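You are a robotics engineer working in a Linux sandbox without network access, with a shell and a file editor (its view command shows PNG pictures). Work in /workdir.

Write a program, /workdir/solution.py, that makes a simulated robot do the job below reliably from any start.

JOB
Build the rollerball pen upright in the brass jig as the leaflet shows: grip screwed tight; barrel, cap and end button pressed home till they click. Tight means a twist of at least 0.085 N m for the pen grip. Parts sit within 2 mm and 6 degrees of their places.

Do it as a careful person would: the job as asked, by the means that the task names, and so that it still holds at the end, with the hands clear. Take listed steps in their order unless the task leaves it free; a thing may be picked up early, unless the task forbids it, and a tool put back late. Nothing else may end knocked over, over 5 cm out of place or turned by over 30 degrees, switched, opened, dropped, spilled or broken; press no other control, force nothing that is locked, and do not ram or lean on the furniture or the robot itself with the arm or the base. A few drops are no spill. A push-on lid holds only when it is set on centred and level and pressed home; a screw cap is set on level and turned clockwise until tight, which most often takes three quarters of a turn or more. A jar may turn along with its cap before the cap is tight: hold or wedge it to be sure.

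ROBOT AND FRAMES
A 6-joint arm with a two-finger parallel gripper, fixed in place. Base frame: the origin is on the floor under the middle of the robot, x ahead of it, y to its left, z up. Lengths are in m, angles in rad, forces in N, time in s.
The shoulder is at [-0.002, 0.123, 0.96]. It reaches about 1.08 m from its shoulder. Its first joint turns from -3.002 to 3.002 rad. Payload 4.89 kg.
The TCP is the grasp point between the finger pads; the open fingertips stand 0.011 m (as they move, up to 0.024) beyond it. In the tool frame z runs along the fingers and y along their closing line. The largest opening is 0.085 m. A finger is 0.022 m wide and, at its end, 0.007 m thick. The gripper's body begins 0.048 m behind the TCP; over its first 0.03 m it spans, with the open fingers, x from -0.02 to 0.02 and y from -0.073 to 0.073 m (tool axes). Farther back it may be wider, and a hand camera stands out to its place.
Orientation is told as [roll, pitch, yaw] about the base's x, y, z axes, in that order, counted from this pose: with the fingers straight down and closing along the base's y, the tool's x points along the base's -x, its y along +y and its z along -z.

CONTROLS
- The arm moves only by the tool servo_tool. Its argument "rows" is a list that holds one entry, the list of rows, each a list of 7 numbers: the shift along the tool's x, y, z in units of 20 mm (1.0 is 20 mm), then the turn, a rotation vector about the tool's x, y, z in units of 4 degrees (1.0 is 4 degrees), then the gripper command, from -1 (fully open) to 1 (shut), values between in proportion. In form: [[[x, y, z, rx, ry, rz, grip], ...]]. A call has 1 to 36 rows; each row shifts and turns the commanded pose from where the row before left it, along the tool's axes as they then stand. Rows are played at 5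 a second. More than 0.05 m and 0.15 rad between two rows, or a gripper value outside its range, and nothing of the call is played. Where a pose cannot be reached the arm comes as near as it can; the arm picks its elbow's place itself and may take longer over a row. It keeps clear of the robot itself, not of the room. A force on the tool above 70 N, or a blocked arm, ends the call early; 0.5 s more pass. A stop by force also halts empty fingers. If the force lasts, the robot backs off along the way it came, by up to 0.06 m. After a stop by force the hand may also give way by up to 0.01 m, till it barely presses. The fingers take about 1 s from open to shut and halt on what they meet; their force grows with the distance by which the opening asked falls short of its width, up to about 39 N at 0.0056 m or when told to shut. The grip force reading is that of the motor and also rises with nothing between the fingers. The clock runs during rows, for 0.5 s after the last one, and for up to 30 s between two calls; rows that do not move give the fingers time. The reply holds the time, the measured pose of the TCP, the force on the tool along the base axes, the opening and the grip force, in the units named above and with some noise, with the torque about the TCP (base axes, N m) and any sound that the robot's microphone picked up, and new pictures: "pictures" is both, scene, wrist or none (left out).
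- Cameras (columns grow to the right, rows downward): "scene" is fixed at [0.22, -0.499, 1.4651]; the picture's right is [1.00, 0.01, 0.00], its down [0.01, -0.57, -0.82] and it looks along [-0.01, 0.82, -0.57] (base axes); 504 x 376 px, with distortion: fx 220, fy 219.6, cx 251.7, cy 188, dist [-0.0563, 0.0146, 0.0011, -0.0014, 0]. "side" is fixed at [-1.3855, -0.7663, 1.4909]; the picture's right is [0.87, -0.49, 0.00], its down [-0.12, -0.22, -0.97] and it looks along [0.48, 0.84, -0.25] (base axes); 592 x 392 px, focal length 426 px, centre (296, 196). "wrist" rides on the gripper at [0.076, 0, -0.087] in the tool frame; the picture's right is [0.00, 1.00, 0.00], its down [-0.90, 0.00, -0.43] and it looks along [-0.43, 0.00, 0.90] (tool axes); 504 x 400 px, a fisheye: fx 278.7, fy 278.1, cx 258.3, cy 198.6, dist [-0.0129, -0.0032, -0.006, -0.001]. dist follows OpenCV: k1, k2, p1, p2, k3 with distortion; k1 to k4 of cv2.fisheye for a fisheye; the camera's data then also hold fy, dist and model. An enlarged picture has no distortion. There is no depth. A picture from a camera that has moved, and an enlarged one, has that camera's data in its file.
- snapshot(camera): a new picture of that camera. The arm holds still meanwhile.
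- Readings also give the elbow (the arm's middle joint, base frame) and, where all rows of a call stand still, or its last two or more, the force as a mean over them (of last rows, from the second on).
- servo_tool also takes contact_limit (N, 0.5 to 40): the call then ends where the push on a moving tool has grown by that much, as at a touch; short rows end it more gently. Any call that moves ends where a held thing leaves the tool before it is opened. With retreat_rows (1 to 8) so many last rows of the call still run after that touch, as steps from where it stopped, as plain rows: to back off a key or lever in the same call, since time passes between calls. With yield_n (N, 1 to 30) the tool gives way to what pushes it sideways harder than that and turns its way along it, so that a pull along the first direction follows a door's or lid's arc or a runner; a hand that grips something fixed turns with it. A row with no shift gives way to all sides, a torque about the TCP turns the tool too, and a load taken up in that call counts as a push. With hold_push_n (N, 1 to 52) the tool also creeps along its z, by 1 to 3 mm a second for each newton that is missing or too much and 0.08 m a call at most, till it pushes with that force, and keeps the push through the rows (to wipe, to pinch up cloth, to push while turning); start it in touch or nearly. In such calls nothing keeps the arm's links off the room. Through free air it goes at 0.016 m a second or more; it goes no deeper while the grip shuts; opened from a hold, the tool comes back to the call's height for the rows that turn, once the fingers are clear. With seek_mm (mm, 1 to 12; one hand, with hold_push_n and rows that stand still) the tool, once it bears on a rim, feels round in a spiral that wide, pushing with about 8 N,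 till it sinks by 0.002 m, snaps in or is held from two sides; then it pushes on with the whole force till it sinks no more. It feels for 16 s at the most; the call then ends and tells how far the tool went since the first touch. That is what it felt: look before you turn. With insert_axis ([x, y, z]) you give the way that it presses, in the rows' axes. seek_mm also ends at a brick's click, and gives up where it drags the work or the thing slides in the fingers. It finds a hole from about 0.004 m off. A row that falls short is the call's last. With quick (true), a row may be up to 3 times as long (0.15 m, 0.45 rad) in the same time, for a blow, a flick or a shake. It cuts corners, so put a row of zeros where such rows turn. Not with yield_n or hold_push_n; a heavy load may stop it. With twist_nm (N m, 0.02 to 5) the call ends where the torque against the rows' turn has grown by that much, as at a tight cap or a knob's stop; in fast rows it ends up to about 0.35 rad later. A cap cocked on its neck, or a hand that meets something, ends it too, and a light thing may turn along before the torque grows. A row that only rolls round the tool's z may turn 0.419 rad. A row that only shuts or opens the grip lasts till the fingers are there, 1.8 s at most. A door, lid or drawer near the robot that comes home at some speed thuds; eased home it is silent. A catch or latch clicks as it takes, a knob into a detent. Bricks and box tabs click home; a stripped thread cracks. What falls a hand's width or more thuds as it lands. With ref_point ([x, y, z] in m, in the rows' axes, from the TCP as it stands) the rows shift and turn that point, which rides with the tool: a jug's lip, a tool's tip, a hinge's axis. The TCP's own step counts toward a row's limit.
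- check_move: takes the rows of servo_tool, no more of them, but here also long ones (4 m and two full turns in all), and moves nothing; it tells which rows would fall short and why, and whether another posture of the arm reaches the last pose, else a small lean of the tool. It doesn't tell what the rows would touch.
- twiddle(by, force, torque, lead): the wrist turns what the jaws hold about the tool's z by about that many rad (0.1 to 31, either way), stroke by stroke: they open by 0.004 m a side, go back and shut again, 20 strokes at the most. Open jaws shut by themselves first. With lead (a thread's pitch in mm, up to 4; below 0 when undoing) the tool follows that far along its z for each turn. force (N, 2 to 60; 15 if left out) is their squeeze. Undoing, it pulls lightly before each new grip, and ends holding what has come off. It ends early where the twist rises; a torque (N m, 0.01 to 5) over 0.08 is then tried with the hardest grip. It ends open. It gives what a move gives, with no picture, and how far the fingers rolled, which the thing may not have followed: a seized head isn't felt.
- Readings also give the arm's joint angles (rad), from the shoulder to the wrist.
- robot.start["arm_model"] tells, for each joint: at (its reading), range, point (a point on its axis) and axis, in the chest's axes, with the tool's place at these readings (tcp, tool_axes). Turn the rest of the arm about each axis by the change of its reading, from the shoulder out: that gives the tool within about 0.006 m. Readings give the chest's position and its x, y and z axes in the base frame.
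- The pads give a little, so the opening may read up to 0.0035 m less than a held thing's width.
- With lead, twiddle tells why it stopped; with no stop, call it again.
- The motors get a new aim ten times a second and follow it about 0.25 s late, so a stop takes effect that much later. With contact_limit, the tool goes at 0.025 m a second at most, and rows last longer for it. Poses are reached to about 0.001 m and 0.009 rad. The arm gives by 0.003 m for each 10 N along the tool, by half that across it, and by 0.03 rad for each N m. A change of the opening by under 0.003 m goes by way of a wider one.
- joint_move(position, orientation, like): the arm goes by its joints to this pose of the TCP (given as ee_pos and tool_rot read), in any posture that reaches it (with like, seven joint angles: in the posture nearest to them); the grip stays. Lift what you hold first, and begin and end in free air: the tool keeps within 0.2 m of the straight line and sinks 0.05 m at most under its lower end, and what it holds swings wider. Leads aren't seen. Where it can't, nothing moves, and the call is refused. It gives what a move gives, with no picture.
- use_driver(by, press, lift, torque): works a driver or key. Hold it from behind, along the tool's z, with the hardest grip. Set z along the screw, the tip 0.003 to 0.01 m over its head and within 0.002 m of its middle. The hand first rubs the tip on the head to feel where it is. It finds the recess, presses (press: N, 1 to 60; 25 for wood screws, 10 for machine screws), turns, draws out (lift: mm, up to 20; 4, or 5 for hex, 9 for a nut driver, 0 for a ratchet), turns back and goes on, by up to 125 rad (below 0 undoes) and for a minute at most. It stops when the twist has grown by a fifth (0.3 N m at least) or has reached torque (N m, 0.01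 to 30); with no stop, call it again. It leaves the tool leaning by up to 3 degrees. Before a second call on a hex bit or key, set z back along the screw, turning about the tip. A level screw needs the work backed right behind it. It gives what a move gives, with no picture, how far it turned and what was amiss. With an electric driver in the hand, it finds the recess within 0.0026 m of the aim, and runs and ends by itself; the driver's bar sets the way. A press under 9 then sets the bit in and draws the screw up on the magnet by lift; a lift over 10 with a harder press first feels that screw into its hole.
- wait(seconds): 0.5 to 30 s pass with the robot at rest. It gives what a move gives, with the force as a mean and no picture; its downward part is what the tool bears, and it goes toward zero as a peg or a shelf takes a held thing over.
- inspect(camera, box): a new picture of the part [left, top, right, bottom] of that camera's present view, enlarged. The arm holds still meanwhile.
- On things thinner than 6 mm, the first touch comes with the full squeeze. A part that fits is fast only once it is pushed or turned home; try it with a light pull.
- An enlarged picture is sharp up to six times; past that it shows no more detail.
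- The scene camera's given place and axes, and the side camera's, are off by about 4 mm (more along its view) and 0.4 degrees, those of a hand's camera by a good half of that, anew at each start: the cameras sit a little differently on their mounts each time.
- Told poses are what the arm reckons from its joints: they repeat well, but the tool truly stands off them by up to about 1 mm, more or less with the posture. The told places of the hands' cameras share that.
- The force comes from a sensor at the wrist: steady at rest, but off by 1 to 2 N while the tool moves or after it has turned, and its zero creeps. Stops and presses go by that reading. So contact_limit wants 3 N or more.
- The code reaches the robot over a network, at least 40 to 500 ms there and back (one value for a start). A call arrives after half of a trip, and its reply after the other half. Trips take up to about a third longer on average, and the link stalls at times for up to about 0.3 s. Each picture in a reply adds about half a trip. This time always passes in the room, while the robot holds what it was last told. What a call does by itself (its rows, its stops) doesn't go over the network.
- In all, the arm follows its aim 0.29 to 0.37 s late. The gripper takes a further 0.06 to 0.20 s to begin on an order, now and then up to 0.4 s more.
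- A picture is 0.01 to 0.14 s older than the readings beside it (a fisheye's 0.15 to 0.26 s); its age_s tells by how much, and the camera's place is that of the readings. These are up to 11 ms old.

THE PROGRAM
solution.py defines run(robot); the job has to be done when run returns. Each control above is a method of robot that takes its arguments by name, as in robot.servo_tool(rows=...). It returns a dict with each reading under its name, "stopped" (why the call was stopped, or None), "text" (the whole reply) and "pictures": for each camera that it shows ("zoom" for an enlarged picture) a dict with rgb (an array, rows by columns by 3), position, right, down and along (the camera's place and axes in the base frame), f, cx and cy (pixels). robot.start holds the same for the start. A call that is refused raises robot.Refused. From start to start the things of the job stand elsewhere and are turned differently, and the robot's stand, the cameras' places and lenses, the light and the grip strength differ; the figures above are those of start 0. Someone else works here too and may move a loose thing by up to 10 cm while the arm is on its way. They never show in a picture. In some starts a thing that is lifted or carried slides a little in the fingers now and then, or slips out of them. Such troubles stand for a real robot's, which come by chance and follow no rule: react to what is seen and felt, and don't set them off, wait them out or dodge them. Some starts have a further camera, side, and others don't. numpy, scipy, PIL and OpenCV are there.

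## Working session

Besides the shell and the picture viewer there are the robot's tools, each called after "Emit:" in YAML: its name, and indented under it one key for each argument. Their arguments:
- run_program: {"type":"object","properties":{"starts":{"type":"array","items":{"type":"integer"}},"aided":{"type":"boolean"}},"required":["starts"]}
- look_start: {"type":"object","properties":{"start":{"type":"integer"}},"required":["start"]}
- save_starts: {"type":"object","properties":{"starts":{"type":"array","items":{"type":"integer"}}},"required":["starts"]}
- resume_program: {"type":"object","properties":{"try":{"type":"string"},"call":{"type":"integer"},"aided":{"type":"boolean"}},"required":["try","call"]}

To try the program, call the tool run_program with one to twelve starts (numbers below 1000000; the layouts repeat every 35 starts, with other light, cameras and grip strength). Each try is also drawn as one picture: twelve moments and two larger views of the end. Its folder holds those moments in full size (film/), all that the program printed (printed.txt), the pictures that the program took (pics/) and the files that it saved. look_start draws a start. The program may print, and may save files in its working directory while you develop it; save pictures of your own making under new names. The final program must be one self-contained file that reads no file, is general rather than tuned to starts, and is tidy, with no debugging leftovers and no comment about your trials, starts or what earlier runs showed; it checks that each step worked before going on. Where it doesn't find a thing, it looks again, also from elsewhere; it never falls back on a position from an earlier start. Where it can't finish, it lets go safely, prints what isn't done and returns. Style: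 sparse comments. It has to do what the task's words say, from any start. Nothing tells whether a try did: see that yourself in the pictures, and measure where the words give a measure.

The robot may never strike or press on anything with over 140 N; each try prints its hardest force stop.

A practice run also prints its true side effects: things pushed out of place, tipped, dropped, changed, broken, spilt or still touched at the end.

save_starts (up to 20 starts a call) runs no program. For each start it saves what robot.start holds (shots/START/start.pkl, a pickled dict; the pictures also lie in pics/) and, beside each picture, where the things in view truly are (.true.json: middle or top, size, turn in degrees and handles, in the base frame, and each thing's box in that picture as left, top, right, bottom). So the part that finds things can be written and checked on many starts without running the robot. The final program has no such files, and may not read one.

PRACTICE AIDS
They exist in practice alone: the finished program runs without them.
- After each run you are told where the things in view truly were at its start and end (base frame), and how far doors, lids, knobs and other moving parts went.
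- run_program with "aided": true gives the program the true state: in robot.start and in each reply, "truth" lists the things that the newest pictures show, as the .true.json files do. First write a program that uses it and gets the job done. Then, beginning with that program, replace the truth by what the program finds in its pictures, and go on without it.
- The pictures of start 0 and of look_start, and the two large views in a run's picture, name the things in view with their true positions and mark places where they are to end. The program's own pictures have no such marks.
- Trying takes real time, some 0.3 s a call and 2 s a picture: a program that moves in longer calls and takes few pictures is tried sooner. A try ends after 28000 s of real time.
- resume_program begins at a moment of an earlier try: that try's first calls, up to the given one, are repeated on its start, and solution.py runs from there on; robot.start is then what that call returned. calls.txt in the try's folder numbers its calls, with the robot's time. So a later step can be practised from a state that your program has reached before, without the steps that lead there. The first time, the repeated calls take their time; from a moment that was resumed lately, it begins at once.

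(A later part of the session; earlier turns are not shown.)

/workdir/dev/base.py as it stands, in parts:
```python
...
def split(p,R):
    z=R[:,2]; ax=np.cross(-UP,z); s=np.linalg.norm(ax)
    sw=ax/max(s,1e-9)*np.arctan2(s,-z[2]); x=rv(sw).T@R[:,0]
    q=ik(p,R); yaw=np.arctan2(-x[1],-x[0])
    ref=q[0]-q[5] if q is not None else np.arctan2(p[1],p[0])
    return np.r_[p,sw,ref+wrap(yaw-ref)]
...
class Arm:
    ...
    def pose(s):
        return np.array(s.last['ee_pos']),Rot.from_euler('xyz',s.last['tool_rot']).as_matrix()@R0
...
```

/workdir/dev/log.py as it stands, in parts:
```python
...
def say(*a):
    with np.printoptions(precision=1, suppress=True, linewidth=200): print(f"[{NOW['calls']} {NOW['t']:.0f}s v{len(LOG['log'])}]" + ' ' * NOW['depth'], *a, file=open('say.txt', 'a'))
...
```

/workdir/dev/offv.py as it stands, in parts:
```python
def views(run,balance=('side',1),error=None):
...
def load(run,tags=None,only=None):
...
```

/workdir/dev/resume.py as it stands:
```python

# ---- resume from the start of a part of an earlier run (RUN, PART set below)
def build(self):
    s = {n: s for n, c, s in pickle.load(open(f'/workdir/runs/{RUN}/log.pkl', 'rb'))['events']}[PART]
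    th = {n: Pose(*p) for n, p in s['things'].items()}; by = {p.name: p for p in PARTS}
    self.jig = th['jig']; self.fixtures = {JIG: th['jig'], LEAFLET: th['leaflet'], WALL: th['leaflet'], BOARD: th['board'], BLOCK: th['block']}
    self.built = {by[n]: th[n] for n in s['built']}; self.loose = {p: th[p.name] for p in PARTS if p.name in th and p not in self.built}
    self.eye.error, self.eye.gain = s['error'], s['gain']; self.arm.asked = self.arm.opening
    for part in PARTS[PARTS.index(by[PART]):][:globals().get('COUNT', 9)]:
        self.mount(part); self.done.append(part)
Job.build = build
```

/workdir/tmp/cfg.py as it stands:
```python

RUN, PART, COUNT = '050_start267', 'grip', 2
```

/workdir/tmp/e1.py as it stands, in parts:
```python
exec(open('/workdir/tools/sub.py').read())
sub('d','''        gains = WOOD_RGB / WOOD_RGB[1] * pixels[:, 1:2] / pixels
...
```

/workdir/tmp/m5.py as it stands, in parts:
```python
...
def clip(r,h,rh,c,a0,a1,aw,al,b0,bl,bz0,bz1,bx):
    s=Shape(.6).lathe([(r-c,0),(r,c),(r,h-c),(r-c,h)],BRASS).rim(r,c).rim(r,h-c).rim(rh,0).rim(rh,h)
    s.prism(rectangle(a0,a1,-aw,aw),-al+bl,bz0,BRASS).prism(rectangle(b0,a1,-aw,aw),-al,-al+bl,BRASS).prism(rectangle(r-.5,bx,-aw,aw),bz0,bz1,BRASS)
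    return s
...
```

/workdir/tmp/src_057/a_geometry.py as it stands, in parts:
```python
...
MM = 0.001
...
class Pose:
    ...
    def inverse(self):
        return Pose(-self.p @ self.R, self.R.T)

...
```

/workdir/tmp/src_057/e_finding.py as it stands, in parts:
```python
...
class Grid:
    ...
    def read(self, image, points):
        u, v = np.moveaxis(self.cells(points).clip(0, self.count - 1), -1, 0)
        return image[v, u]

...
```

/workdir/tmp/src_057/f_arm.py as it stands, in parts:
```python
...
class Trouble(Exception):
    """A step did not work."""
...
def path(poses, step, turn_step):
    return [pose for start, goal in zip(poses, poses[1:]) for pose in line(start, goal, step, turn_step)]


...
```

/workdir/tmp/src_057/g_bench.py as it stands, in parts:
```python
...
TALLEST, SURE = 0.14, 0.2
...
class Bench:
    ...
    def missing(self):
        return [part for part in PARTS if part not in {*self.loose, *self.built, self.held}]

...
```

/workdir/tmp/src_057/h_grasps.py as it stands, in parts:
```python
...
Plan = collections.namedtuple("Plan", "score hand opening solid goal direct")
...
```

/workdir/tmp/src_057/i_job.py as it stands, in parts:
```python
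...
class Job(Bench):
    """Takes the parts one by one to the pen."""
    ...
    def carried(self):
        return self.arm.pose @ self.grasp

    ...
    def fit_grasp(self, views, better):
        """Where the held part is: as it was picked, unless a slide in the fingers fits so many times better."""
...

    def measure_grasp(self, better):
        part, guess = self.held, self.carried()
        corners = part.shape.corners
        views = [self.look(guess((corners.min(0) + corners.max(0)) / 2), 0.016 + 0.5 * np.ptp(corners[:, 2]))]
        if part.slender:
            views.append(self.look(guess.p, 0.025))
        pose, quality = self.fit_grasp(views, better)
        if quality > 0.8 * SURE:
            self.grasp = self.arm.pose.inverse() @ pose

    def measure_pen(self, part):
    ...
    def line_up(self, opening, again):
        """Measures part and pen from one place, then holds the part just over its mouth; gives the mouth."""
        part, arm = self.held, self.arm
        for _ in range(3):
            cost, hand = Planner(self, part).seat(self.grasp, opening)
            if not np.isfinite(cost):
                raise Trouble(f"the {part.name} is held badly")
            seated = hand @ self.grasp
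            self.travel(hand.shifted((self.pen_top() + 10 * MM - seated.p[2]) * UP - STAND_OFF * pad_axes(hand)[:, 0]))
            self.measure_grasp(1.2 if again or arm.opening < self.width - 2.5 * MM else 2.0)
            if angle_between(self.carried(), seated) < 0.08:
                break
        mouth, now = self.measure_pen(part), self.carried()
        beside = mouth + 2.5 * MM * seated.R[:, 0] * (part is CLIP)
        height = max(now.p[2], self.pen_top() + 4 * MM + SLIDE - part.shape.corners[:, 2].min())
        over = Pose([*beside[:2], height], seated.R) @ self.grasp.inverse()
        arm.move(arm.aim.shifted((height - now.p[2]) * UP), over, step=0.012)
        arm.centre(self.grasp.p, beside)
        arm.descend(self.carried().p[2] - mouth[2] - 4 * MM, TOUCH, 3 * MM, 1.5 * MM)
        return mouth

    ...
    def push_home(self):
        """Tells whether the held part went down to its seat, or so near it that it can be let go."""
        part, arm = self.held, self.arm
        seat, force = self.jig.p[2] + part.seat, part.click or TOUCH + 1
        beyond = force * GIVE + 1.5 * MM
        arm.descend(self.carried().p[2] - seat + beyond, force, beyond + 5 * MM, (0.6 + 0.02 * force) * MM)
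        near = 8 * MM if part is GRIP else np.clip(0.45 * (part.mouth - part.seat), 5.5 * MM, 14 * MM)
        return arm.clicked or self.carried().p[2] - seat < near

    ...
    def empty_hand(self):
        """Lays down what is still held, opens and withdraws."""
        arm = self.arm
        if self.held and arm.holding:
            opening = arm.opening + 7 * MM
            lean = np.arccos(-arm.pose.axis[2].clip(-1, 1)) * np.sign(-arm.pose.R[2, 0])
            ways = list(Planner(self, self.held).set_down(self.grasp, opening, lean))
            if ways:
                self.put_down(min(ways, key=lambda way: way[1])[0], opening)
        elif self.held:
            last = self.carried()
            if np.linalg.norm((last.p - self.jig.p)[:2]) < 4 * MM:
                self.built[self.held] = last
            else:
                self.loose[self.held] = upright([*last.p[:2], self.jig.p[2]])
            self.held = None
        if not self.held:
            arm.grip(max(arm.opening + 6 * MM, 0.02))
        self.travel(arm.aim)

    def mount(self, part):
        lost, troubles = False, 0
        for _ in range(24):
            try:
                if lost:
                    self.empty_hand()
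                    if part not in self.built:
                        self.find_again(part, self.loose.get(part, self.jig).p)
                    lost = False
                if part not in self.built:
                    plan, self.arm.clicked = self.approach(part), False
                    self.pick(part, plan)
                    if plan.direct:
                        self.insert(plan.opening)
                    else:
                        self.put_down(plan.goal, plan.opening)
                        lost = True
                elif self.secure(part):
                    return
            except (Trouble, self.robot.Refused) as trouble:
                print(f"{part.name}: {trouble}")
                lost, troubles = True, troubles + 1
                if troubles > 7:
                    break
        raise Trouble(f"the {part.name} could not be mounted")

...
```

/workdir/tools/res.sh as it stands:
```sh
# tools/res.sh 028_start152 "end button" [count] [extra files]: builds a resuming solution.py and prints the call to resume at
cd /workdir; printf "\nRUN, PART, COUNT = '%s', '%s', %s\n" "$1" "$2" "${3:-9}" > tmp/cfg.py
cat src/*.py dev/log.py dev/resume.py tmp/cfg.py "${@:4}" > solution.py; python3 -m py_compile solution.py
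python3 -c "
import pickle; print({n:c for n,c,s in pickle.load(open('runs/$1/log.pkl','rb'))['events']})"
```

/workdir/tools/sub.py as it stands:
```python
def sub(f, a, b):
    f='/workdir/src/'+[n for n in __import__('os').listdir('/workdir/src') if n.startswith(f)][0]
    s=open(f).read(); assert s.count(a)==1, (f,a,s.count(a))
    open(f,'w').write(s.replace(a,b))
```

View /workdir/tmp/m.png

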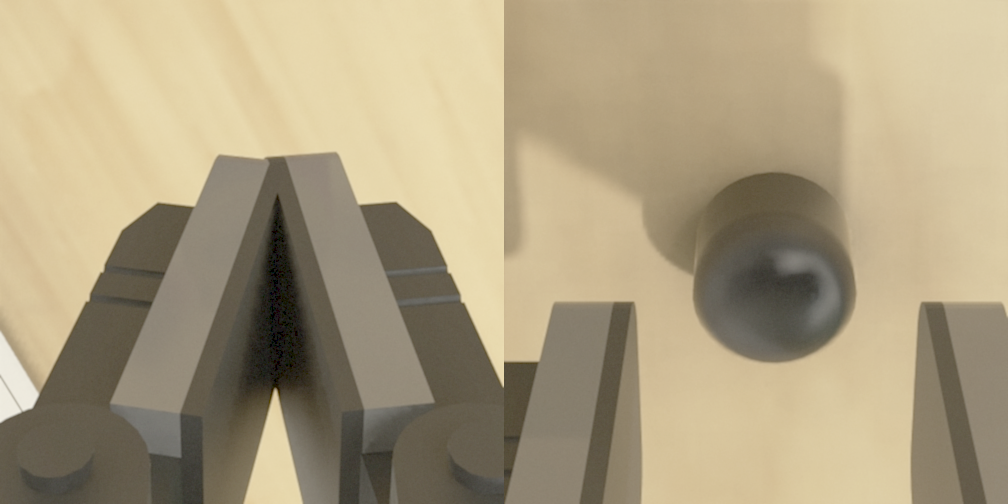

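```bash
cd /workdir; export OMP_NUM_THREADS=1; cat > tmp/k2.py <<'E'
import glob,re,sys,pickle,os,numpy as np
rows=[]
for f in sorted(glob.glob('/workdir/runs/0[3-5]*/say.txt')):
    run=f.split('/')[-2]
    if run[:3]<'035' or not os.path.exists(f.replace('say.txt','views.pkl')): continue
    W=[]
    with open(f.replace('say.txt','views.pkl'),'rb') as h:
        while h.peek(1) and len(W)<170: W.append(pickle.load(h)['w'])
    part=None; w0=None; cur={}
    for l in open(f):
        m=re.search(r'== (.*)',l)
        if m: part=m[1]
        m=re.search(r'picked w (\S+)',l)
        if m: w0=float(m[1])
        m=re.search(r' v(\d+)\].*fit fit_grasp q (\S+)',l)
        if m and int(m[1])<=len(W): cur.setdefault((part,int(m[1]),w0),[]).append(float(m[2]))
    for (part,v,w0),q in cur.items(): rows.append((run,part,v,w0,round(W[v-1]*1e3-w0,1),q[0],max(q)))
pickle.dump(rows,open('/workdir/tmp/k2.pkl','wb'))
for part in ['barrel','refill','trim ring','grip','cap','clip','end button']:
    R=[r for r in rows if r[1]==part]; print(part,len(R),'q pct',np.percentile([r[6] for r in R],[2,10,50]).round(2),'dw pct',np.percentile([r[4] for r in R],[2,10,50,90,98]))
    for r in R:
        if r[6]<0.24 or abs(r[4])>1.3: print('   ',r[0],r[2:])
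E
python3 tmp/k2.py; cat src/h_grasps.py
```

```text
barrel 77 q pct [0.47 0.54 0.64] dw pct [0. 0. 0. 0. 0.]
refill 71 q pct [0.4  0.5  0.62] dw pct [-3.56  0.    0.    0.    0.  ]
    047_start259 (47, 5.8, -3.9, 0.3, 0.4)
    048_start259 (3, 5.8, -3.2, 0.26, 0.38)
    057_start1016 (47, 6.0, -3.6, 0.31, 0.59)
    058_start319 (47, 6.1, -3.5, 0.3, 0.51)
trim ring 65 q pct [0.64 0.72 0.76] dw pct [-1.144  0.     0.     0.     0.   ]
grip 118 q pct [0.35 0.55 0.67] dw pct [-0.432 -0.3    0.     0.     0.   ]
    050_start267 (156, 13.6, -0.3, 0.13, 0.22)
cap 63 q pct [0.19 0.23 0.28] dw pct [0. 0. 0. 0. 0.]
    037_start194 (65, 17.3, 0.0, 0.18, 0.19)
    037_start203 (65, 17.1, 0.0, 0.23, 0.23)
    038_start209 (68, 17.2, 0.0, 0.22, 0.23)
    038_start211 (96, 17.7, 0.0, 0.18, 0.2)
    040_start230 (65, 17.5, 0.0, 0.19, 0.19)
    047_start261 (89, 17.6, 0.0, 0.2, 0.21)
    058_start320 (65, 17.5, 0.0, 0.22, 0.22)
    058_start326 (83, 17.2, 0.0, 0.12, 0.19)
clip 99 q pct [0.28 0.57 0.76] dw pct [-2.416 -1.14   0.     0.     0.   ]
    035_start146 (75, 19.2, -2.4, 0.19, 0.26)
    035_start146 (76, 19.2, -2.4, 0.18, 0.25)
    035_start146 (77, 19.2, -2.4, 0.21, 0.28)
    035_start146 (79, 19.2, -2.4, 0.39, 0.52)
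    035_start146 (81, 19.2, -2.8, 0.51, 0.64)
    035_start157 (73, 19.2, -2.9, 0.34, 0.52)
    058_start319 (76, 17.6, -1.6, 0.76, 0.81)
    058_start319 (78, 17.6, -1.6, 0.75, 0.81)
end button 63 q pct [0.45 0.55 0.63] dw pct [-0.376  0.     0.     0.     0.304]
    058_start325 (81, 15.6, -2.9, 0.1, 0.11)


# ---------------------------------------------------------------- choosing a grasp

LEANS = np.radians(np.arange(-54, 55, 9))
PAD_RIM = np.array([*((x, 0, 0) for x in range(-10, 11, 2)), *itertools.product((-11, 11), [0], range(-24, 1, 2))]) * MM
STEEPEST, TIP_OVER = np.radians([62, 72])
NUDGE = 45 * MM
STAND_OFF = 36 * MM    # from the pen, while the camera measures both it and the held part

Clearance = collections.namedtuple("Clearance", "margin gap play cost")
Plan = collections.namedtuple("Plan", "score hand opening solid goal direct")
CLEARANCES = [Clearance(9 * MM, 3 * MM, 8 * MM, 0.0), Clearance(9 * MM, 1.3 * MM, 8 * MM, 0.1),
              Clearance(4 * MM, 1.3 * MM, 7 * MM, 0.25), Clearance(4 * MM, 0.0, 7 * MM, 0.4),
              Clearance(1.5 * MM, 0.6 * MM, 4.5 * MM, 0.5), Clearance(1 * MM, 0.0, 4.5 * MM, 0.7)]


class Grasps:
    """All ways to close the fingers on a part, as arrays: across its zone, its body or its arm, or on its ends."""

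    def __init__(self, part, pose, way):
        lying = abs(pose.axis[2]) < 0.3
        low, high = part.zone[0] * (way == "zone" or not lying), part.zone[1]
        touch = np.arange(low + 0.5 * MM, high, MM)[:, None] * UP
        heights = np.linspace(low - 4 * MM, high + 2 * MM, 14)
        self.solid, headings, offsets, along = part.shape.corners, HEADINGS, np.arange(-7, 8, 3.5) * MM, pose.axis
        if way == "ends":
            self.solid, touch = self.solid[self.solid[:, 0] < 9 * MM], part.middle + 4 * MM * ring_of(8)
            headings = bearing(pose.axis) + np.array([-0.5, 0.5]) * np.pi
            heights, offsets, along = np.arange(-8, 0) * MM, np.arange(-8, 9) * MM, UP
        elif way == "arm":
            self.solid, heights = self.solid[self.solid[:, 0] > 9 * MM], np.arange(-32, -10, 3) * MM
            touch = self.solid.mean(0) * X + np.arange(-33, -4)[:, None] * MM * UP
            headings, offsets = pose.yaw + np.array([0, np.pi]), np.arange(-21, 22) * MM
        elif abs(pose.axis[2]) < 0.99:
            headings, offsets = bearing(pose.axis) + np.array([0, np.pi]), np.arange(-9, 9, 0.75) * MM
        elif part.period:
            headings = pose.yaw + np.pi / 2 + np.arange(0, 6.2, part.period)
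        turns = np.array([hand_turn(heading, lean) for heading in headings for lean in LEANS])
        t, h, o = np.indices((len(turns), len(heights), len(offsets))).reshape(3, -1)
        in_tool, axes = turns.transpose(0, 2, 1) @ pose.R, unit(along @ turns * [1, 0, 1])[t]
        across = in_tool[:, 1] @ self.solid.T
        self.width, self.R, self.lean = np.ptp(across, axis=1)[t], turns[t], LEANS[t % len(LEANS)]
        # The part's foot, seen from the point between the fingertips.
        foot = offsets[o, None] * np.cross(axes, Y) - heights[h, None] * axes
        x, _, z = np.moveaxis(foot[:, None] + (touch @ in_tool.transpose(0, 2, 1))[t], -1, 0)
        touching = (np.min([11 * MM - np.abs(x), -z, z + 26 * MM], 0) / (3 * MM)).clip(0, 1)
        hold = (touching.sum(1) / min(len(touch), 12)).clip(max=1)
        rim = PAD_RIM - foot[:, None]
        aside = np.abs(dot(rim, np.cross(axes, Y)[:, None]))
        self.lowest = (dot(rim, axes[:, None]) + 2 * (aside - 4 * MM).clip(min=0)).min((1, 2))
        self.seat_lean = np.arctan2(-axes[:, 0], -axes[:, 2])
        foot += tip_length(self.width.min()) * UP - (across.min(1) + across.max(1))[t, None] / 2 * Y
        self.sight = self.seat_lean + np.arctan2(CAMERA[0] - foot[:, 0], foot[:, 2] - CAMERA[2])
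        self.p = pose.p - np.einsum("nij,nj->ni", self.R, foot)
        easy, _, roll, _ = posture(self.p, self.R)
        self.usable = easy & posture(self.p + 0.05 * UP, self.R)[0] & (hold > min(0.3, 25 * part.girth))
        off_middle = np.sum(touching * np.abs(x), 1) / (touching.sum(1) + 1e-9)
        self.score = hold - 12 * off_middle - 0.12 * np.abs(self.lean) - 0.03 * np.abs(roll)


class Planner:
    """Finds a grasp that can take a part to its seat, or else to a roomier place."""

    def __init__(self, bench, part):
        self.part, self.jig, self.bench = part, bench.jig, bench
        self.around, self.beside_pen = bench.room(part), bench.room(part, *bench.built)
        self.pen = Room([(other.shape, pose) for other, pose in bench.built.items()], 0.0, self.jig.p)

    def grasps(self, pose, way):
        """Grasps that are like one that has missed count for less."""
        grasps = Grasps(self.part, pose, way)
        for hand in self.bench.missed:
            near = np.linalg.norm(grasps.p - hand.p, axis=1) < 12 * MM
            grasps.score -= 0.3 * (near & (np.sum(grasps.R * hand.R, (1, 2)) > 2.88))
        return grasps

    def reachable(self, pose, grasps, scores, clearance):
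        """The grasps, best first, at which the open hand touches nothing."""
        on_pen = np.linalg.norm((pose.p - self.jig.p)[:2]) < 6 * MM
        room, itself = self.beside_pen if on_pen else self.around, Room([(self.part.shape, pose)], 0.0, pose.p)
        order = np.flatnonzero(grasps.usable & np.isfinite(scores))
        points = np.concatenate(hand_points(round((grasps.width.min() + clearance.play) / MM)))
        for few in (points[points[:, 2] == points[:, 2].max()], points[::29]):
            order = order[room.sunk(few, grasps.p[order], grasps.R[order], clearance.margin) < -clearance.gap]
        order = order[np.argsort(-scores[order])]
        while len(order):
            batch, order = order[:150], order[150:]
            p, R, opening = grasps.p[batch], grasps.R[batch], grasps.width[batch].max() + clearance.play
            clear = room.lack(p, R, opening, clearance.margin) < -clearance.gap
            clear &= posture(p + (room.lack(p, R, opening, ROOMY)[:, None] + ROOMY) * UP, R)[0]
            clear &= itself.sunk(np.concatenate(hand_points(round(opening / MM))), p, R, 0.5 * MM) < 0
            for index in batch[clear]:
                if grasps.usable[index]:
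                    yield index, Pose(grasps.p[index], grasps.R[index]), opening
            order = order[grasps.usable[order]]

    def seat(self, grasp, opening):
        """The best hand pose that holds the part on its seat, with its cost."""
        yaws = np.arange(0, 6.2, self.part.period if self.part is BARREL else np.pi / 12)
        seats = [self.jig @ upright(self.part.seat * UP, yaw) for yaw in yaws]
        p, R = stack([seat @ grasp.inverse() for seat in seats])
        easy, _, roll, _ = posture(p, R)
        above = p + (self.part.mouth - self.part.seat + 0.04) * UP
        easy &= posture(above, R)[0]
        easy &= self.beside_pen.lack(above - 1.5 * STAND_OFF * np.cross(UP, R[..., 1]), R, opening, ROOMY) < 0
        easy &= self.beside_pen.lack(p, R, opening, 4 * MM) < -1 * MM
        easy &= self.pen.sunk(hand_points(round(opening / MM))[1], p, R, 4 * MM) < 0
        crowded = self.beside_pen.lack(p, R, opening, 45 * MM) > 0
        cost = np.where(easy, 0.03 * np.abs(roll) + 0.1 * crowded + 0.1 * (self.part is CLIP) * (yaws != 0), np.inf)
        return cost.min(), Pose(p[cost.argmin()], R[cost.argmin()])

    def direct(self, pose):
        grasps, (worst, best), plans = self.grasps(pose, "zone"), self.part.clear, []
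        scores = grasps.score - 0.2 * np.abs(grasps.seat_lean)
        scores -= 0.3 * (best - grasps.lowest).clip(min=0) / (best - worst)
        scores -= 0.25 * (grasps.sight > 1.1) + 0.5 * (grasps.sight < 0.2) * self.part.slender    # hard to measure
        scores -= 0.9 * (self.part is CLIP) * (grasps.width > CLIP.girth + 0.7 * MM)    # a pad on its arm twists it
        scores[(np.abs(grasps.seat_lean) > STEEPEST) | (grasps.lowest < worst)] = -np.inf
        for clearance in CLEARANCES:
            grasps.usable &= scores - clearance.cost > max([plan.score for plan in plans], default=-np.inf)
            for index, hand, opening in self.reachable(pose, grasps, scores, clearance):
                cost, goal = self.seat(hand.inverse() @ pose, opening)
                if np.isfinite(cost):
                    plans.append(Plan(scores[index] - clearance.cost - cost, hand, opening, grasps.solid, goal, True))
                    break
                grasps.usable &= (np.abs(grasps.seat_lean - grasps.seat_lean[index]) > 0.05) | (
                    np.abs(grasps.lowest - grasps.lowest[index]) > 3 * MM)
        return max(plans, key=lambda plan: plan.score, default=None)

    def free_spots(self):
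        """The roomiest places on the table between the slabs and the leaflet, and on the peg board."""
        grid, fixtures, spots = Grid(self.jig.p, 0.4, 4 * MM), self.bench.fixtures, []
        relief = grid.relief(self.around.things, self.jig.p[2]) + grid.relief([(LEAFLET, fixtures[LEAFLET])], 0, 0.04)
        for shapes, floor, weight in (((*SLABS, LEAFLET), 0, 3), ([BOARD], BOARD.slab.corners[:, 2].max(), 1)):
            feet = np.concatenate([fixtures[shape](shape.slab.corners) for shape in shapes])
            inside = cv2.fillConvexPoly(np.zeros(relief.shape, np.uint8), cv2.convexHull(grid.cells(feet)), 1)
            free = relief < self.jig.p[2] + floor + 2 * MM
            space = np.minimum(ndimage.distance_transform_edt(free), weight * ndimage.distance_transform_edt(inside))
            spots += [grid.points(relief)[cell] for cell in peaks(np.float32(space), 11, 3, 3)]
        return spots

    def set_down(self, grasp, opening, lean):
        """Hand poses that lay the held part down, each with how far the part would fall."""
        for spot, heading in itertools.product(self.free_spots(), HEADINGS[::2]):
            R = hand_turn(heading, lean)
            points = grasp(self.part.rough.skin[:, :3]) @ R.T
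            p = spot - np.r_[(points.min(0) + points.max(0))[:2] / 2, points[:, 2].min()]
            fall = max(0.0, self.around.lack(p[None], R[None], opening, 6 * MM)[0] + 0.5 * MM)
            room = self.around.heights(points + p, 4 * MM).max() < spot[2] + 2 * MM
            if room and fall < 5 * MM and posture(p, R)[0] and posture(p + 0.06 * UP, R)[0]:
                yield Pose(p + fall * UP, R), fall

    def ways_aside(self, pose):
        """Sets of grasps, each with the leans at which to lay the part down again, and a cost."""
        part, lying, headlong = self.part, abs(pose.axis[2]) < 0.3, pose.axis[2] < -0.7
        ways = {"body": True, "ends": lying and not part.slender, "arm": headlong and part is CLIP}
        for way in filter(ways.get, ways):
            grasps = self.grasps(pose, way)
            cost = 0.2 * (way == "body") if part is CLIP else 0.3 * (way == "ends")
            yield grasps, grasps.lean, cost + 1.5 * headlong
            if headlong:
                yield grasps, grasps.lean - np.copysign(np.pi / 2 if way == "arm" else TIP_OVER, grasps.lean), cost
            if part is CLIP and way != "body":
                arm_x, _, arm_z = (pose.R[:, 0] @ grasps.R).T
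                yield grasps, np.arctan2(arm_x, arm_z), -0.6

    def detour(self, pose):
        """A grasp that lays the part down elsewhere: on its side if it stood on its head, the clip on its arm."""
        picks = []
        for grasps, leans, cost in self.ways_aside(pose):
            down = np.sin(leans)[:, None] * grasps.R[..., 0] + np.cos(leans)[:, None] * grasps.R[..., 2]
            pads = tip_length(grasps.width) * np.cos(leans) + 11 * MM * np.abs(np.sin(leans))
            fall = dot(grasps.p, down)[:, 0] + pads + 1.5 * MM - (down @ pose(self.part.shape.corners).T).max(1)
            scores = grasps.score - cost - 150 * fall.clip(min=0) * (leans != grasps.lean)
            scores[(leans < -0.95) | (leans > 0.65)] = -np.inf
            for clearance in CLEARANCES:
                for index, hand, opening in itertools.islice(self.reachable(pose, grasps, scores, clearance), 1):
                    picks.append((scores[index] - clearance.cost, hand, opening, grasps.solid, leans[index]))
        for score, hand, opening, solid, lean in sorted(picks, key=lambda pick: -pick[0]):
            grasp = hand.inverse() @ pose
            onward = []
            for goal, fall in self.set_down(grasp, opening, lean):
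                follow = self.direct(goal.shifted(-fall * UP) @ grasp)
                onward.append(((follow.score if follow else np.random.uniform(-1.1, -1)) - 80 * fall, goal))
            if onward:
                prospect, goal = max(onward, key=lambda pair: pair[0])
                return Plan(min(score, prospect) - 0.25, hand, opening, solid, goal, False)
        return None

    def plan(self, pose, choosy):
        plans = [self.direct(pose)]
        if not plans[0] or (choosy and plans[0].score < 0):
            plans.append(self.detour(pose))
        return max(filter(None, plans), key=lambda plan: plan.score, default=None)

    def nudge(self, pose):
        """A hand pose with the shut fingertips behind the part, and the level stroke that pushes it to more room."""
        points, ways = pose(self.part.rough.skin[:, :3]), ring_of(36)
        middle, foot = points.mean(0), points[:, 2].min()
        cost = sum((self.around.heights(points + share * NUDGE * ways[:, None], margin * MM) > foot + 3 * MM).mean(1)
                   for share, margin in ((0.25, 0), (0.5, 0), (1, 0), (1, 9), (1, 30)))
        cost += 3 * np.linalg.norm(middle + NUDGE * ways[:, None] - self.free_spots(), axis=2).min(1)
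        for way in ways[cost.argsort()]:
            back = np.r_[middle[:2], foot + 2.5 * MM + tip_length(0.0)]
            back += (((points - middle) @ way).min() - 17 * MM) * way
            hands = [Pose(back + by * MM * np.cross(UP, way), hand_turn(bearing(way) + k * np.pi / 2))
                     for by in (0, -5, 5, -10, 10) for k in range(4)]
            (p, R), stroke = stack(hands), (NUDGE + 9 * MM) * way
            clear = [posture(p + share * stroke, R)[0] & (self.around.lack(p + share * stroke, R, 0.0, 1.5 * MM) < 0)
                     for share in np.linspace(0, 1, 6)]
            for hand in itertools.compress(hands, np.all(clear, 0)):
                return hand, stroke
        raise Trouble(f"the {self.part.name} cannot be reached")
```

```bash
cd /workdir; python3 - <<'E'
exec(open('/workdir/tools/sub.py').read())
sub('i','''    def measure_grasp(self, better):
        part, guess = self.held, self.carried()
''','''    def measure_grasp(self, doubtful):
        part, guess, narrower = self.held, self.carried(), self.width - self.arm.opening
''')
sub('i','''        pose, quality = self.fit_grasp(views, better)
        if quality > 0.8 * SURE:
            self.grasp = self.arm.pose.inverse() @ pose
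''','''        pose, quality = self.fit_grasp(views, 1.2 if doubtful or narrower > 2.5 * MM else 2.0)
        if quality > 0.8 * SURE:
            self.grasp = self.arm.pose.inverse() @ pose
        elif abs(narrower) > 1 * MM or quality < 0.4 * SURE:
            raise Trouble(f"the {part.name} is no longer seen between the pads")
''')
sub('i','self.measure_grasp(1.2 if again or arm.opening < self.width - 2.5 * MM else 2.0)','self.measure_grasp(again)')
sub('i','np.clip(0.45 * (part.mouth - part.seat), 5.5 * MM, 14 * MM)','min((part.mouth - part.seat) / 2, 14 * MM)')
sub('i','opening = arm.opening + 7 * MM','opening = max(arm.opening, self.width) + 7 * MM')
sub('i','lost, troubles = True, troubles + 1','lost, troubles = True, troubles + (3 if self.missing() else 1)')
E
cat > dev/cradle.py <<'E'

_approach, _pick = Job.approach, Job.pick
def approach(self, part):
    Job.approach = _approach
    return Plan(0, None, 0.024, None, None, True)
def pick(self, part, plan):
    Job.pick = _pick
    with open(f'/workdir/runs/{RUN}/views.pkl', 'rb') as h: e = [pickle.load(h) for _ in range(81)][-1]
    self.held, self.width, self.grasp, self.arm.asked = part, 0.0156, Pose(*e['held'][1:]), 0.0
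    del self.loose[part]
Job.approach, Job.pick = approach, pick
E
bash tools/res.sh 058_start325 "end button" 1 dev/cradle.py
```

```text
{'barrel': 81, 'refill': 110, 'trim ring': 136, 'grip': 162, 'cap': 203, 'clip': 227, 'end button': 296}
```

Emit:
resume_program:
  try: "058_start325"
  call: 307

```text
start 325: the program ran to its end; ended at 1136 s after 90 calls; force stops 0; side effects: none; picture: runs/059_start325/film.png
truly, at the start (base frame, m): ink refill middle [0.701, 0.425, 0.967], turned -99.0 degrees; trim ring middle [0.711, 0.484, 0.94], turned -99.0 degrees; pocket clip middle [0.582, 0.18, 0.925], turned -3.0 degrees; pen barrel middle [0.72, 0.544, 0.955], turned -99.0 degrees; pen grip middle [0.84, 0.344, 0.915], turned -93.0 degrees; pen cap middle [0.607, 0.23, 0.946], turned -88.0 degrees; end button middle [0.548, 0.34, 0.907], turned 178.0 degrees; peg board middle [0.548, 0.187, 0.934], turned -147.0 degrees
truly, at the end (base frame, m): pocket clip middle [0.695, 0.286, 1.035], turned -153.0 degrees; pen barrel middle [0.697, 0.286, 0.961], turned -139.0 degrees; pen cap middle [0.697, 0.286, 1.032], turned -124.0 degrees; end button middle [0.697, 0.286, 1.061], turned 101.0 degrees; pen parts block middle [0.711, 0.484, 0.922], turned -99.0 degrees; leaflet middle [0.845, 0.114, 1.033], turned -138.0 degrees; peg board middle [0.548, 0.187, 0.934], turned -147.0 degrees; top drawer middle [0.69, 0.3, 0.779], slid to 0.0 (shut 0.0, open 0.475)
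truly, parts that move: top drawer slides from 0 (shut) to 475 (open) mm: 0 at the start, 0 to 0 on the way, 0 at the end; second drawer slides from 0 (shut) to 475 (open) mm: 0 at the start, 0 to 0 on the way, 0 at the end; third drawer slides from 0 (shut) to 475 (open) mm: 0 at the start, 0 to 0 on the way, 0 at the end
end button: the end button is no longer seen between the pads
```

```bash
cd /workdir; cut -c1-150 $(ls -d runs/*_start325 | tail -1)/say.txt | head -60
```

```text
[1 0s v0] == end button
[3 900s v1]   fit fit_grasp q 0.1 moved [0.5 0.  0.1] turn [ 0.  -0.1 -0. ] 
[3 900s v1]   fit fit_grasp q 0.1 moved [0.6 0.  0.7] turn [-0.9  2.2  0. ] 
[3 900s v1]   fit fit_grasp q 0.11 moved [ 0.7 -0.2  1.8] turn [-0.5  1.8 -0. ] 
[5 911s v1]      descend 34.2 3.5 free foot [-107.9   84.3   -1.5] F [0.0, -0.3, 0.9]
[8 918s v1]   put_down
[10 921s v1]  empty_hand
[15 935s v3]   examine end button [588.6 370.8 897.3] -> []
[19 947s v5]   follow_slab board same
[23 960s v7]   follow_slab block same
[31 984s v11]   examine end button [628.1 365.3 905.8] -> ['end button']
[31 984s v11]   search_everywhere
[31 984s v11]  find_again end button 
[31 984s v11]  plan DETOUR -0.68 lean 18 -> -54 open 24.1
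[34 992s v12]   fit approach q 0.56 moved [ 0.6  0.2 -0. ] turn [-0.1 -0.1 -0. ] 
[37 1000s v12]  picked w 16.1 miss [-0.1  0.2 -0.7]
[40 1013s v12]     descend 34.2 3.5 free foot [-151.9 -102.4   29.1] F [-0.9, -1.3, 2.4]
[43 1019s v12]  put_down
[45 1023s v12]  empty_hand
[50 1037s v14]   examine end button [544.6 184.1 927.9] -> ['end button']
[50 1037s v14]   search_everywhere
[50 1037s v14]  find_again end button 
[50 1037s v14]  plan direct -0.05 lean 45 -> -46 open 23.9
[53 1046s v15]   fit approach q 0.23 moved [ 0.1 -1.  -0. ] turn [-0.2  0.   0.5] 
[58 1058s v15]  picked w 15.6 miss [-0.2 -0.3  0.9]
[61 1065s v16]   fit fit_grasp q 0.45 moved [ 0.3  0.2 -0. ] turn [0.8 0.6 0. ] 
[61 1065s v16]   fit fit_grasp q 0.51 moved [ 0.3 -0.1  0.5] turn [3.6 2.9 0. ] 
[61 1065s v16]   fit fit_grasp q 0.34 moved [ 0.4 -0.9  3.5] turn [ 4.4  2.5 -0. ] 
[62 1065s v17]   pen off [-0.2  0.6]
[67 1078s v17]    descend 21.1 3.5 free foot [  0.2   0.1 164.8] F [-0.1, 0.3, 0.4]
[70 1086s v17]     descend 8.9 4.8 met foot [ -0.7   0.7 156.7] F [-0.2, 0.0, 1.6]
[70 1086s v17]  feel_in True
[71 1089s v17]     descend 9.0 16 met foot [ -0.2   0.1 154.9] F [0.8, 0.5, 1.6]
[78 1105s v19]    fit see_on_pen q 0.51 moved [ 0.1 -0.7  1.7] turn [-0.1  0.1 -0. ] 
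[78 1105s v19]  on pen 1.7 yaw -0.0
[81 1118s v19]       * servo_tool heard: snap stopped in row 28:  [-0.3, -0.7, 3.4]
[81 1118s v19]     descend met 35 [-0.3, -0.7, 3.4]
[81 1118s v19]  press_on 35 -1.7
[87 1129s v21]    fit see_on_pen q 0.4 moved [0.  0.1 0.7] turn [0.1 0.  0. ] 
[87 1129s v21]  on pen 0.7 yaw 0.0
[89 1134s v21] empty_hand
[90 1136s v21] end cpu 14
```

```bash
cd /workdir; awk 'length>120' src/*.py; cat src/*.py > solution.py; python3 -m py_compile solution.py && echo ok; wc solution.py; grep -n "open(\|pickle\|import \|print(" solution.py; grep -n "#" solution.py | head -80
```

```text
ok
  2006  12828 103197 solution.py
2:import collections
3:import contextlib
4:import functools
5:import itertools
7:import cv2
8:import numpy as np
9:from scipy import ndimage
10:from scipy.spatial import ConvexHull
11:from scipy.spatial.transform import Rotation
1961:                print(f"{part.name}: {trouble}")
1985:                print(f"survey: {trouble}")
2004:        print(f"Stopped: {trouble}. Not done:", ", ".join(part.name for part in PARTS if part not in job.done))
18:# ---------------------------------------------------------------- geometry
91:# ---------------------------------------------------------------- shapes (given in mm)
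122:        self.edges = np.zeros((0, 10))   # point, tangent, outward, colour
123:        self.flanks = np.zeros((0, 7))   # centre of a circle, radius, radial and axial normal, colour
124:        self.skin = np.zeros((0, 8))     # point, normal, area, colour
125:        self.pieces = []                 # corners, bounding planes and colour of each convex piece
269:        colour = WHITE if front[1] else WOOD    # what lies against its blank foot has to show
289:    shape.skin[:, 6] *= 6    # steel takes the table's colour, so the blue plug has to count for more
351:        self.colours, self.mark = colours, UP * mark * MM      # its most telling colours, and where they are
352:        self.rests = rests                                     # the ways in which it can lie or stand
353:        self.zone = np.array(zone) * MM                        # where it is gripped
354:        self.clear = np.array(clear) * MM                      # how low the pads may reach: at worst, and at best
355:        self.base = base                                       # the part that it goes on
356:        self.mouth, self.seat = mouth * MM, seat * MM          # where its foot enters, and where it ends
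357:        self.click = click                                     # a push (N) that clicks it home
358:        self.slots = np.array(slots).reshape(-1, 3) * MM       # its places on the parts block
359:        self.period = period                                   # of its flats; 0 if it is round
390:# ---------------------------------------------------------------- seeing
395:SCANT = 15                    # so few points of an outline tell little
396:FULL, LOG_STEP = 100, 1e-4    # evidence and log brightness are stored as whole numbers
462:        for k in (1, 0):    # a warm colour that is burnt out is taken to be at least as warm as wood
658:# ---------------------------------------------------------------- finding things
867:# ---------------------------------------------------------------- the arm
874:GIVE = 0.3 * MM    # of the arm, for each newton
875:ROOMY = 14 * MM    # the distance kept from things on the way
876:SLIDE = 21 * MM    # how far a part can slide in the fingers and still be held
1020:# ---------------------------------------------------------------- keeping clear
1072:# ---------------------------------------------------------------- surveying the bench
1371:# ---------------------------------------------------------------- choosing a grasp
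1377:STAND_OFF = 36 * MM    # from the pen, while the camera measures both it and the held part
1412:        # The part's foot, seen from the point between the fingertips.
1485:        scores -= 0.25 * (grasps.sight > 1.1) + 0.5 * (grasps.sight < 0.2) * self.part.slender    # hard to measure
1486:        scores -= 0.9 * (self.part is CLIP) * (grasps.width > CLIP.girth + 0.7 * MM)    # a pad on its arm twists it
1585:# ---------------------------------------------------------------- building the pen
1590:ENTERED, CAPTURE = 2.8 * MM, 0.55 * MM    # how deep a part is surely in, and how near its hole it drops in
1639:        gloss = 0.4 if part is self.held else 0.0    # a held part mirrors the fingers, so its colours count less
1810:            entered |= part is GRIP and len(touches) > 3 and touch[2] < 0.6 * MM    # the refill holds it in place
1870:        if self.screwed:    # tight and yet too high: the barrel has come up in the jig
```

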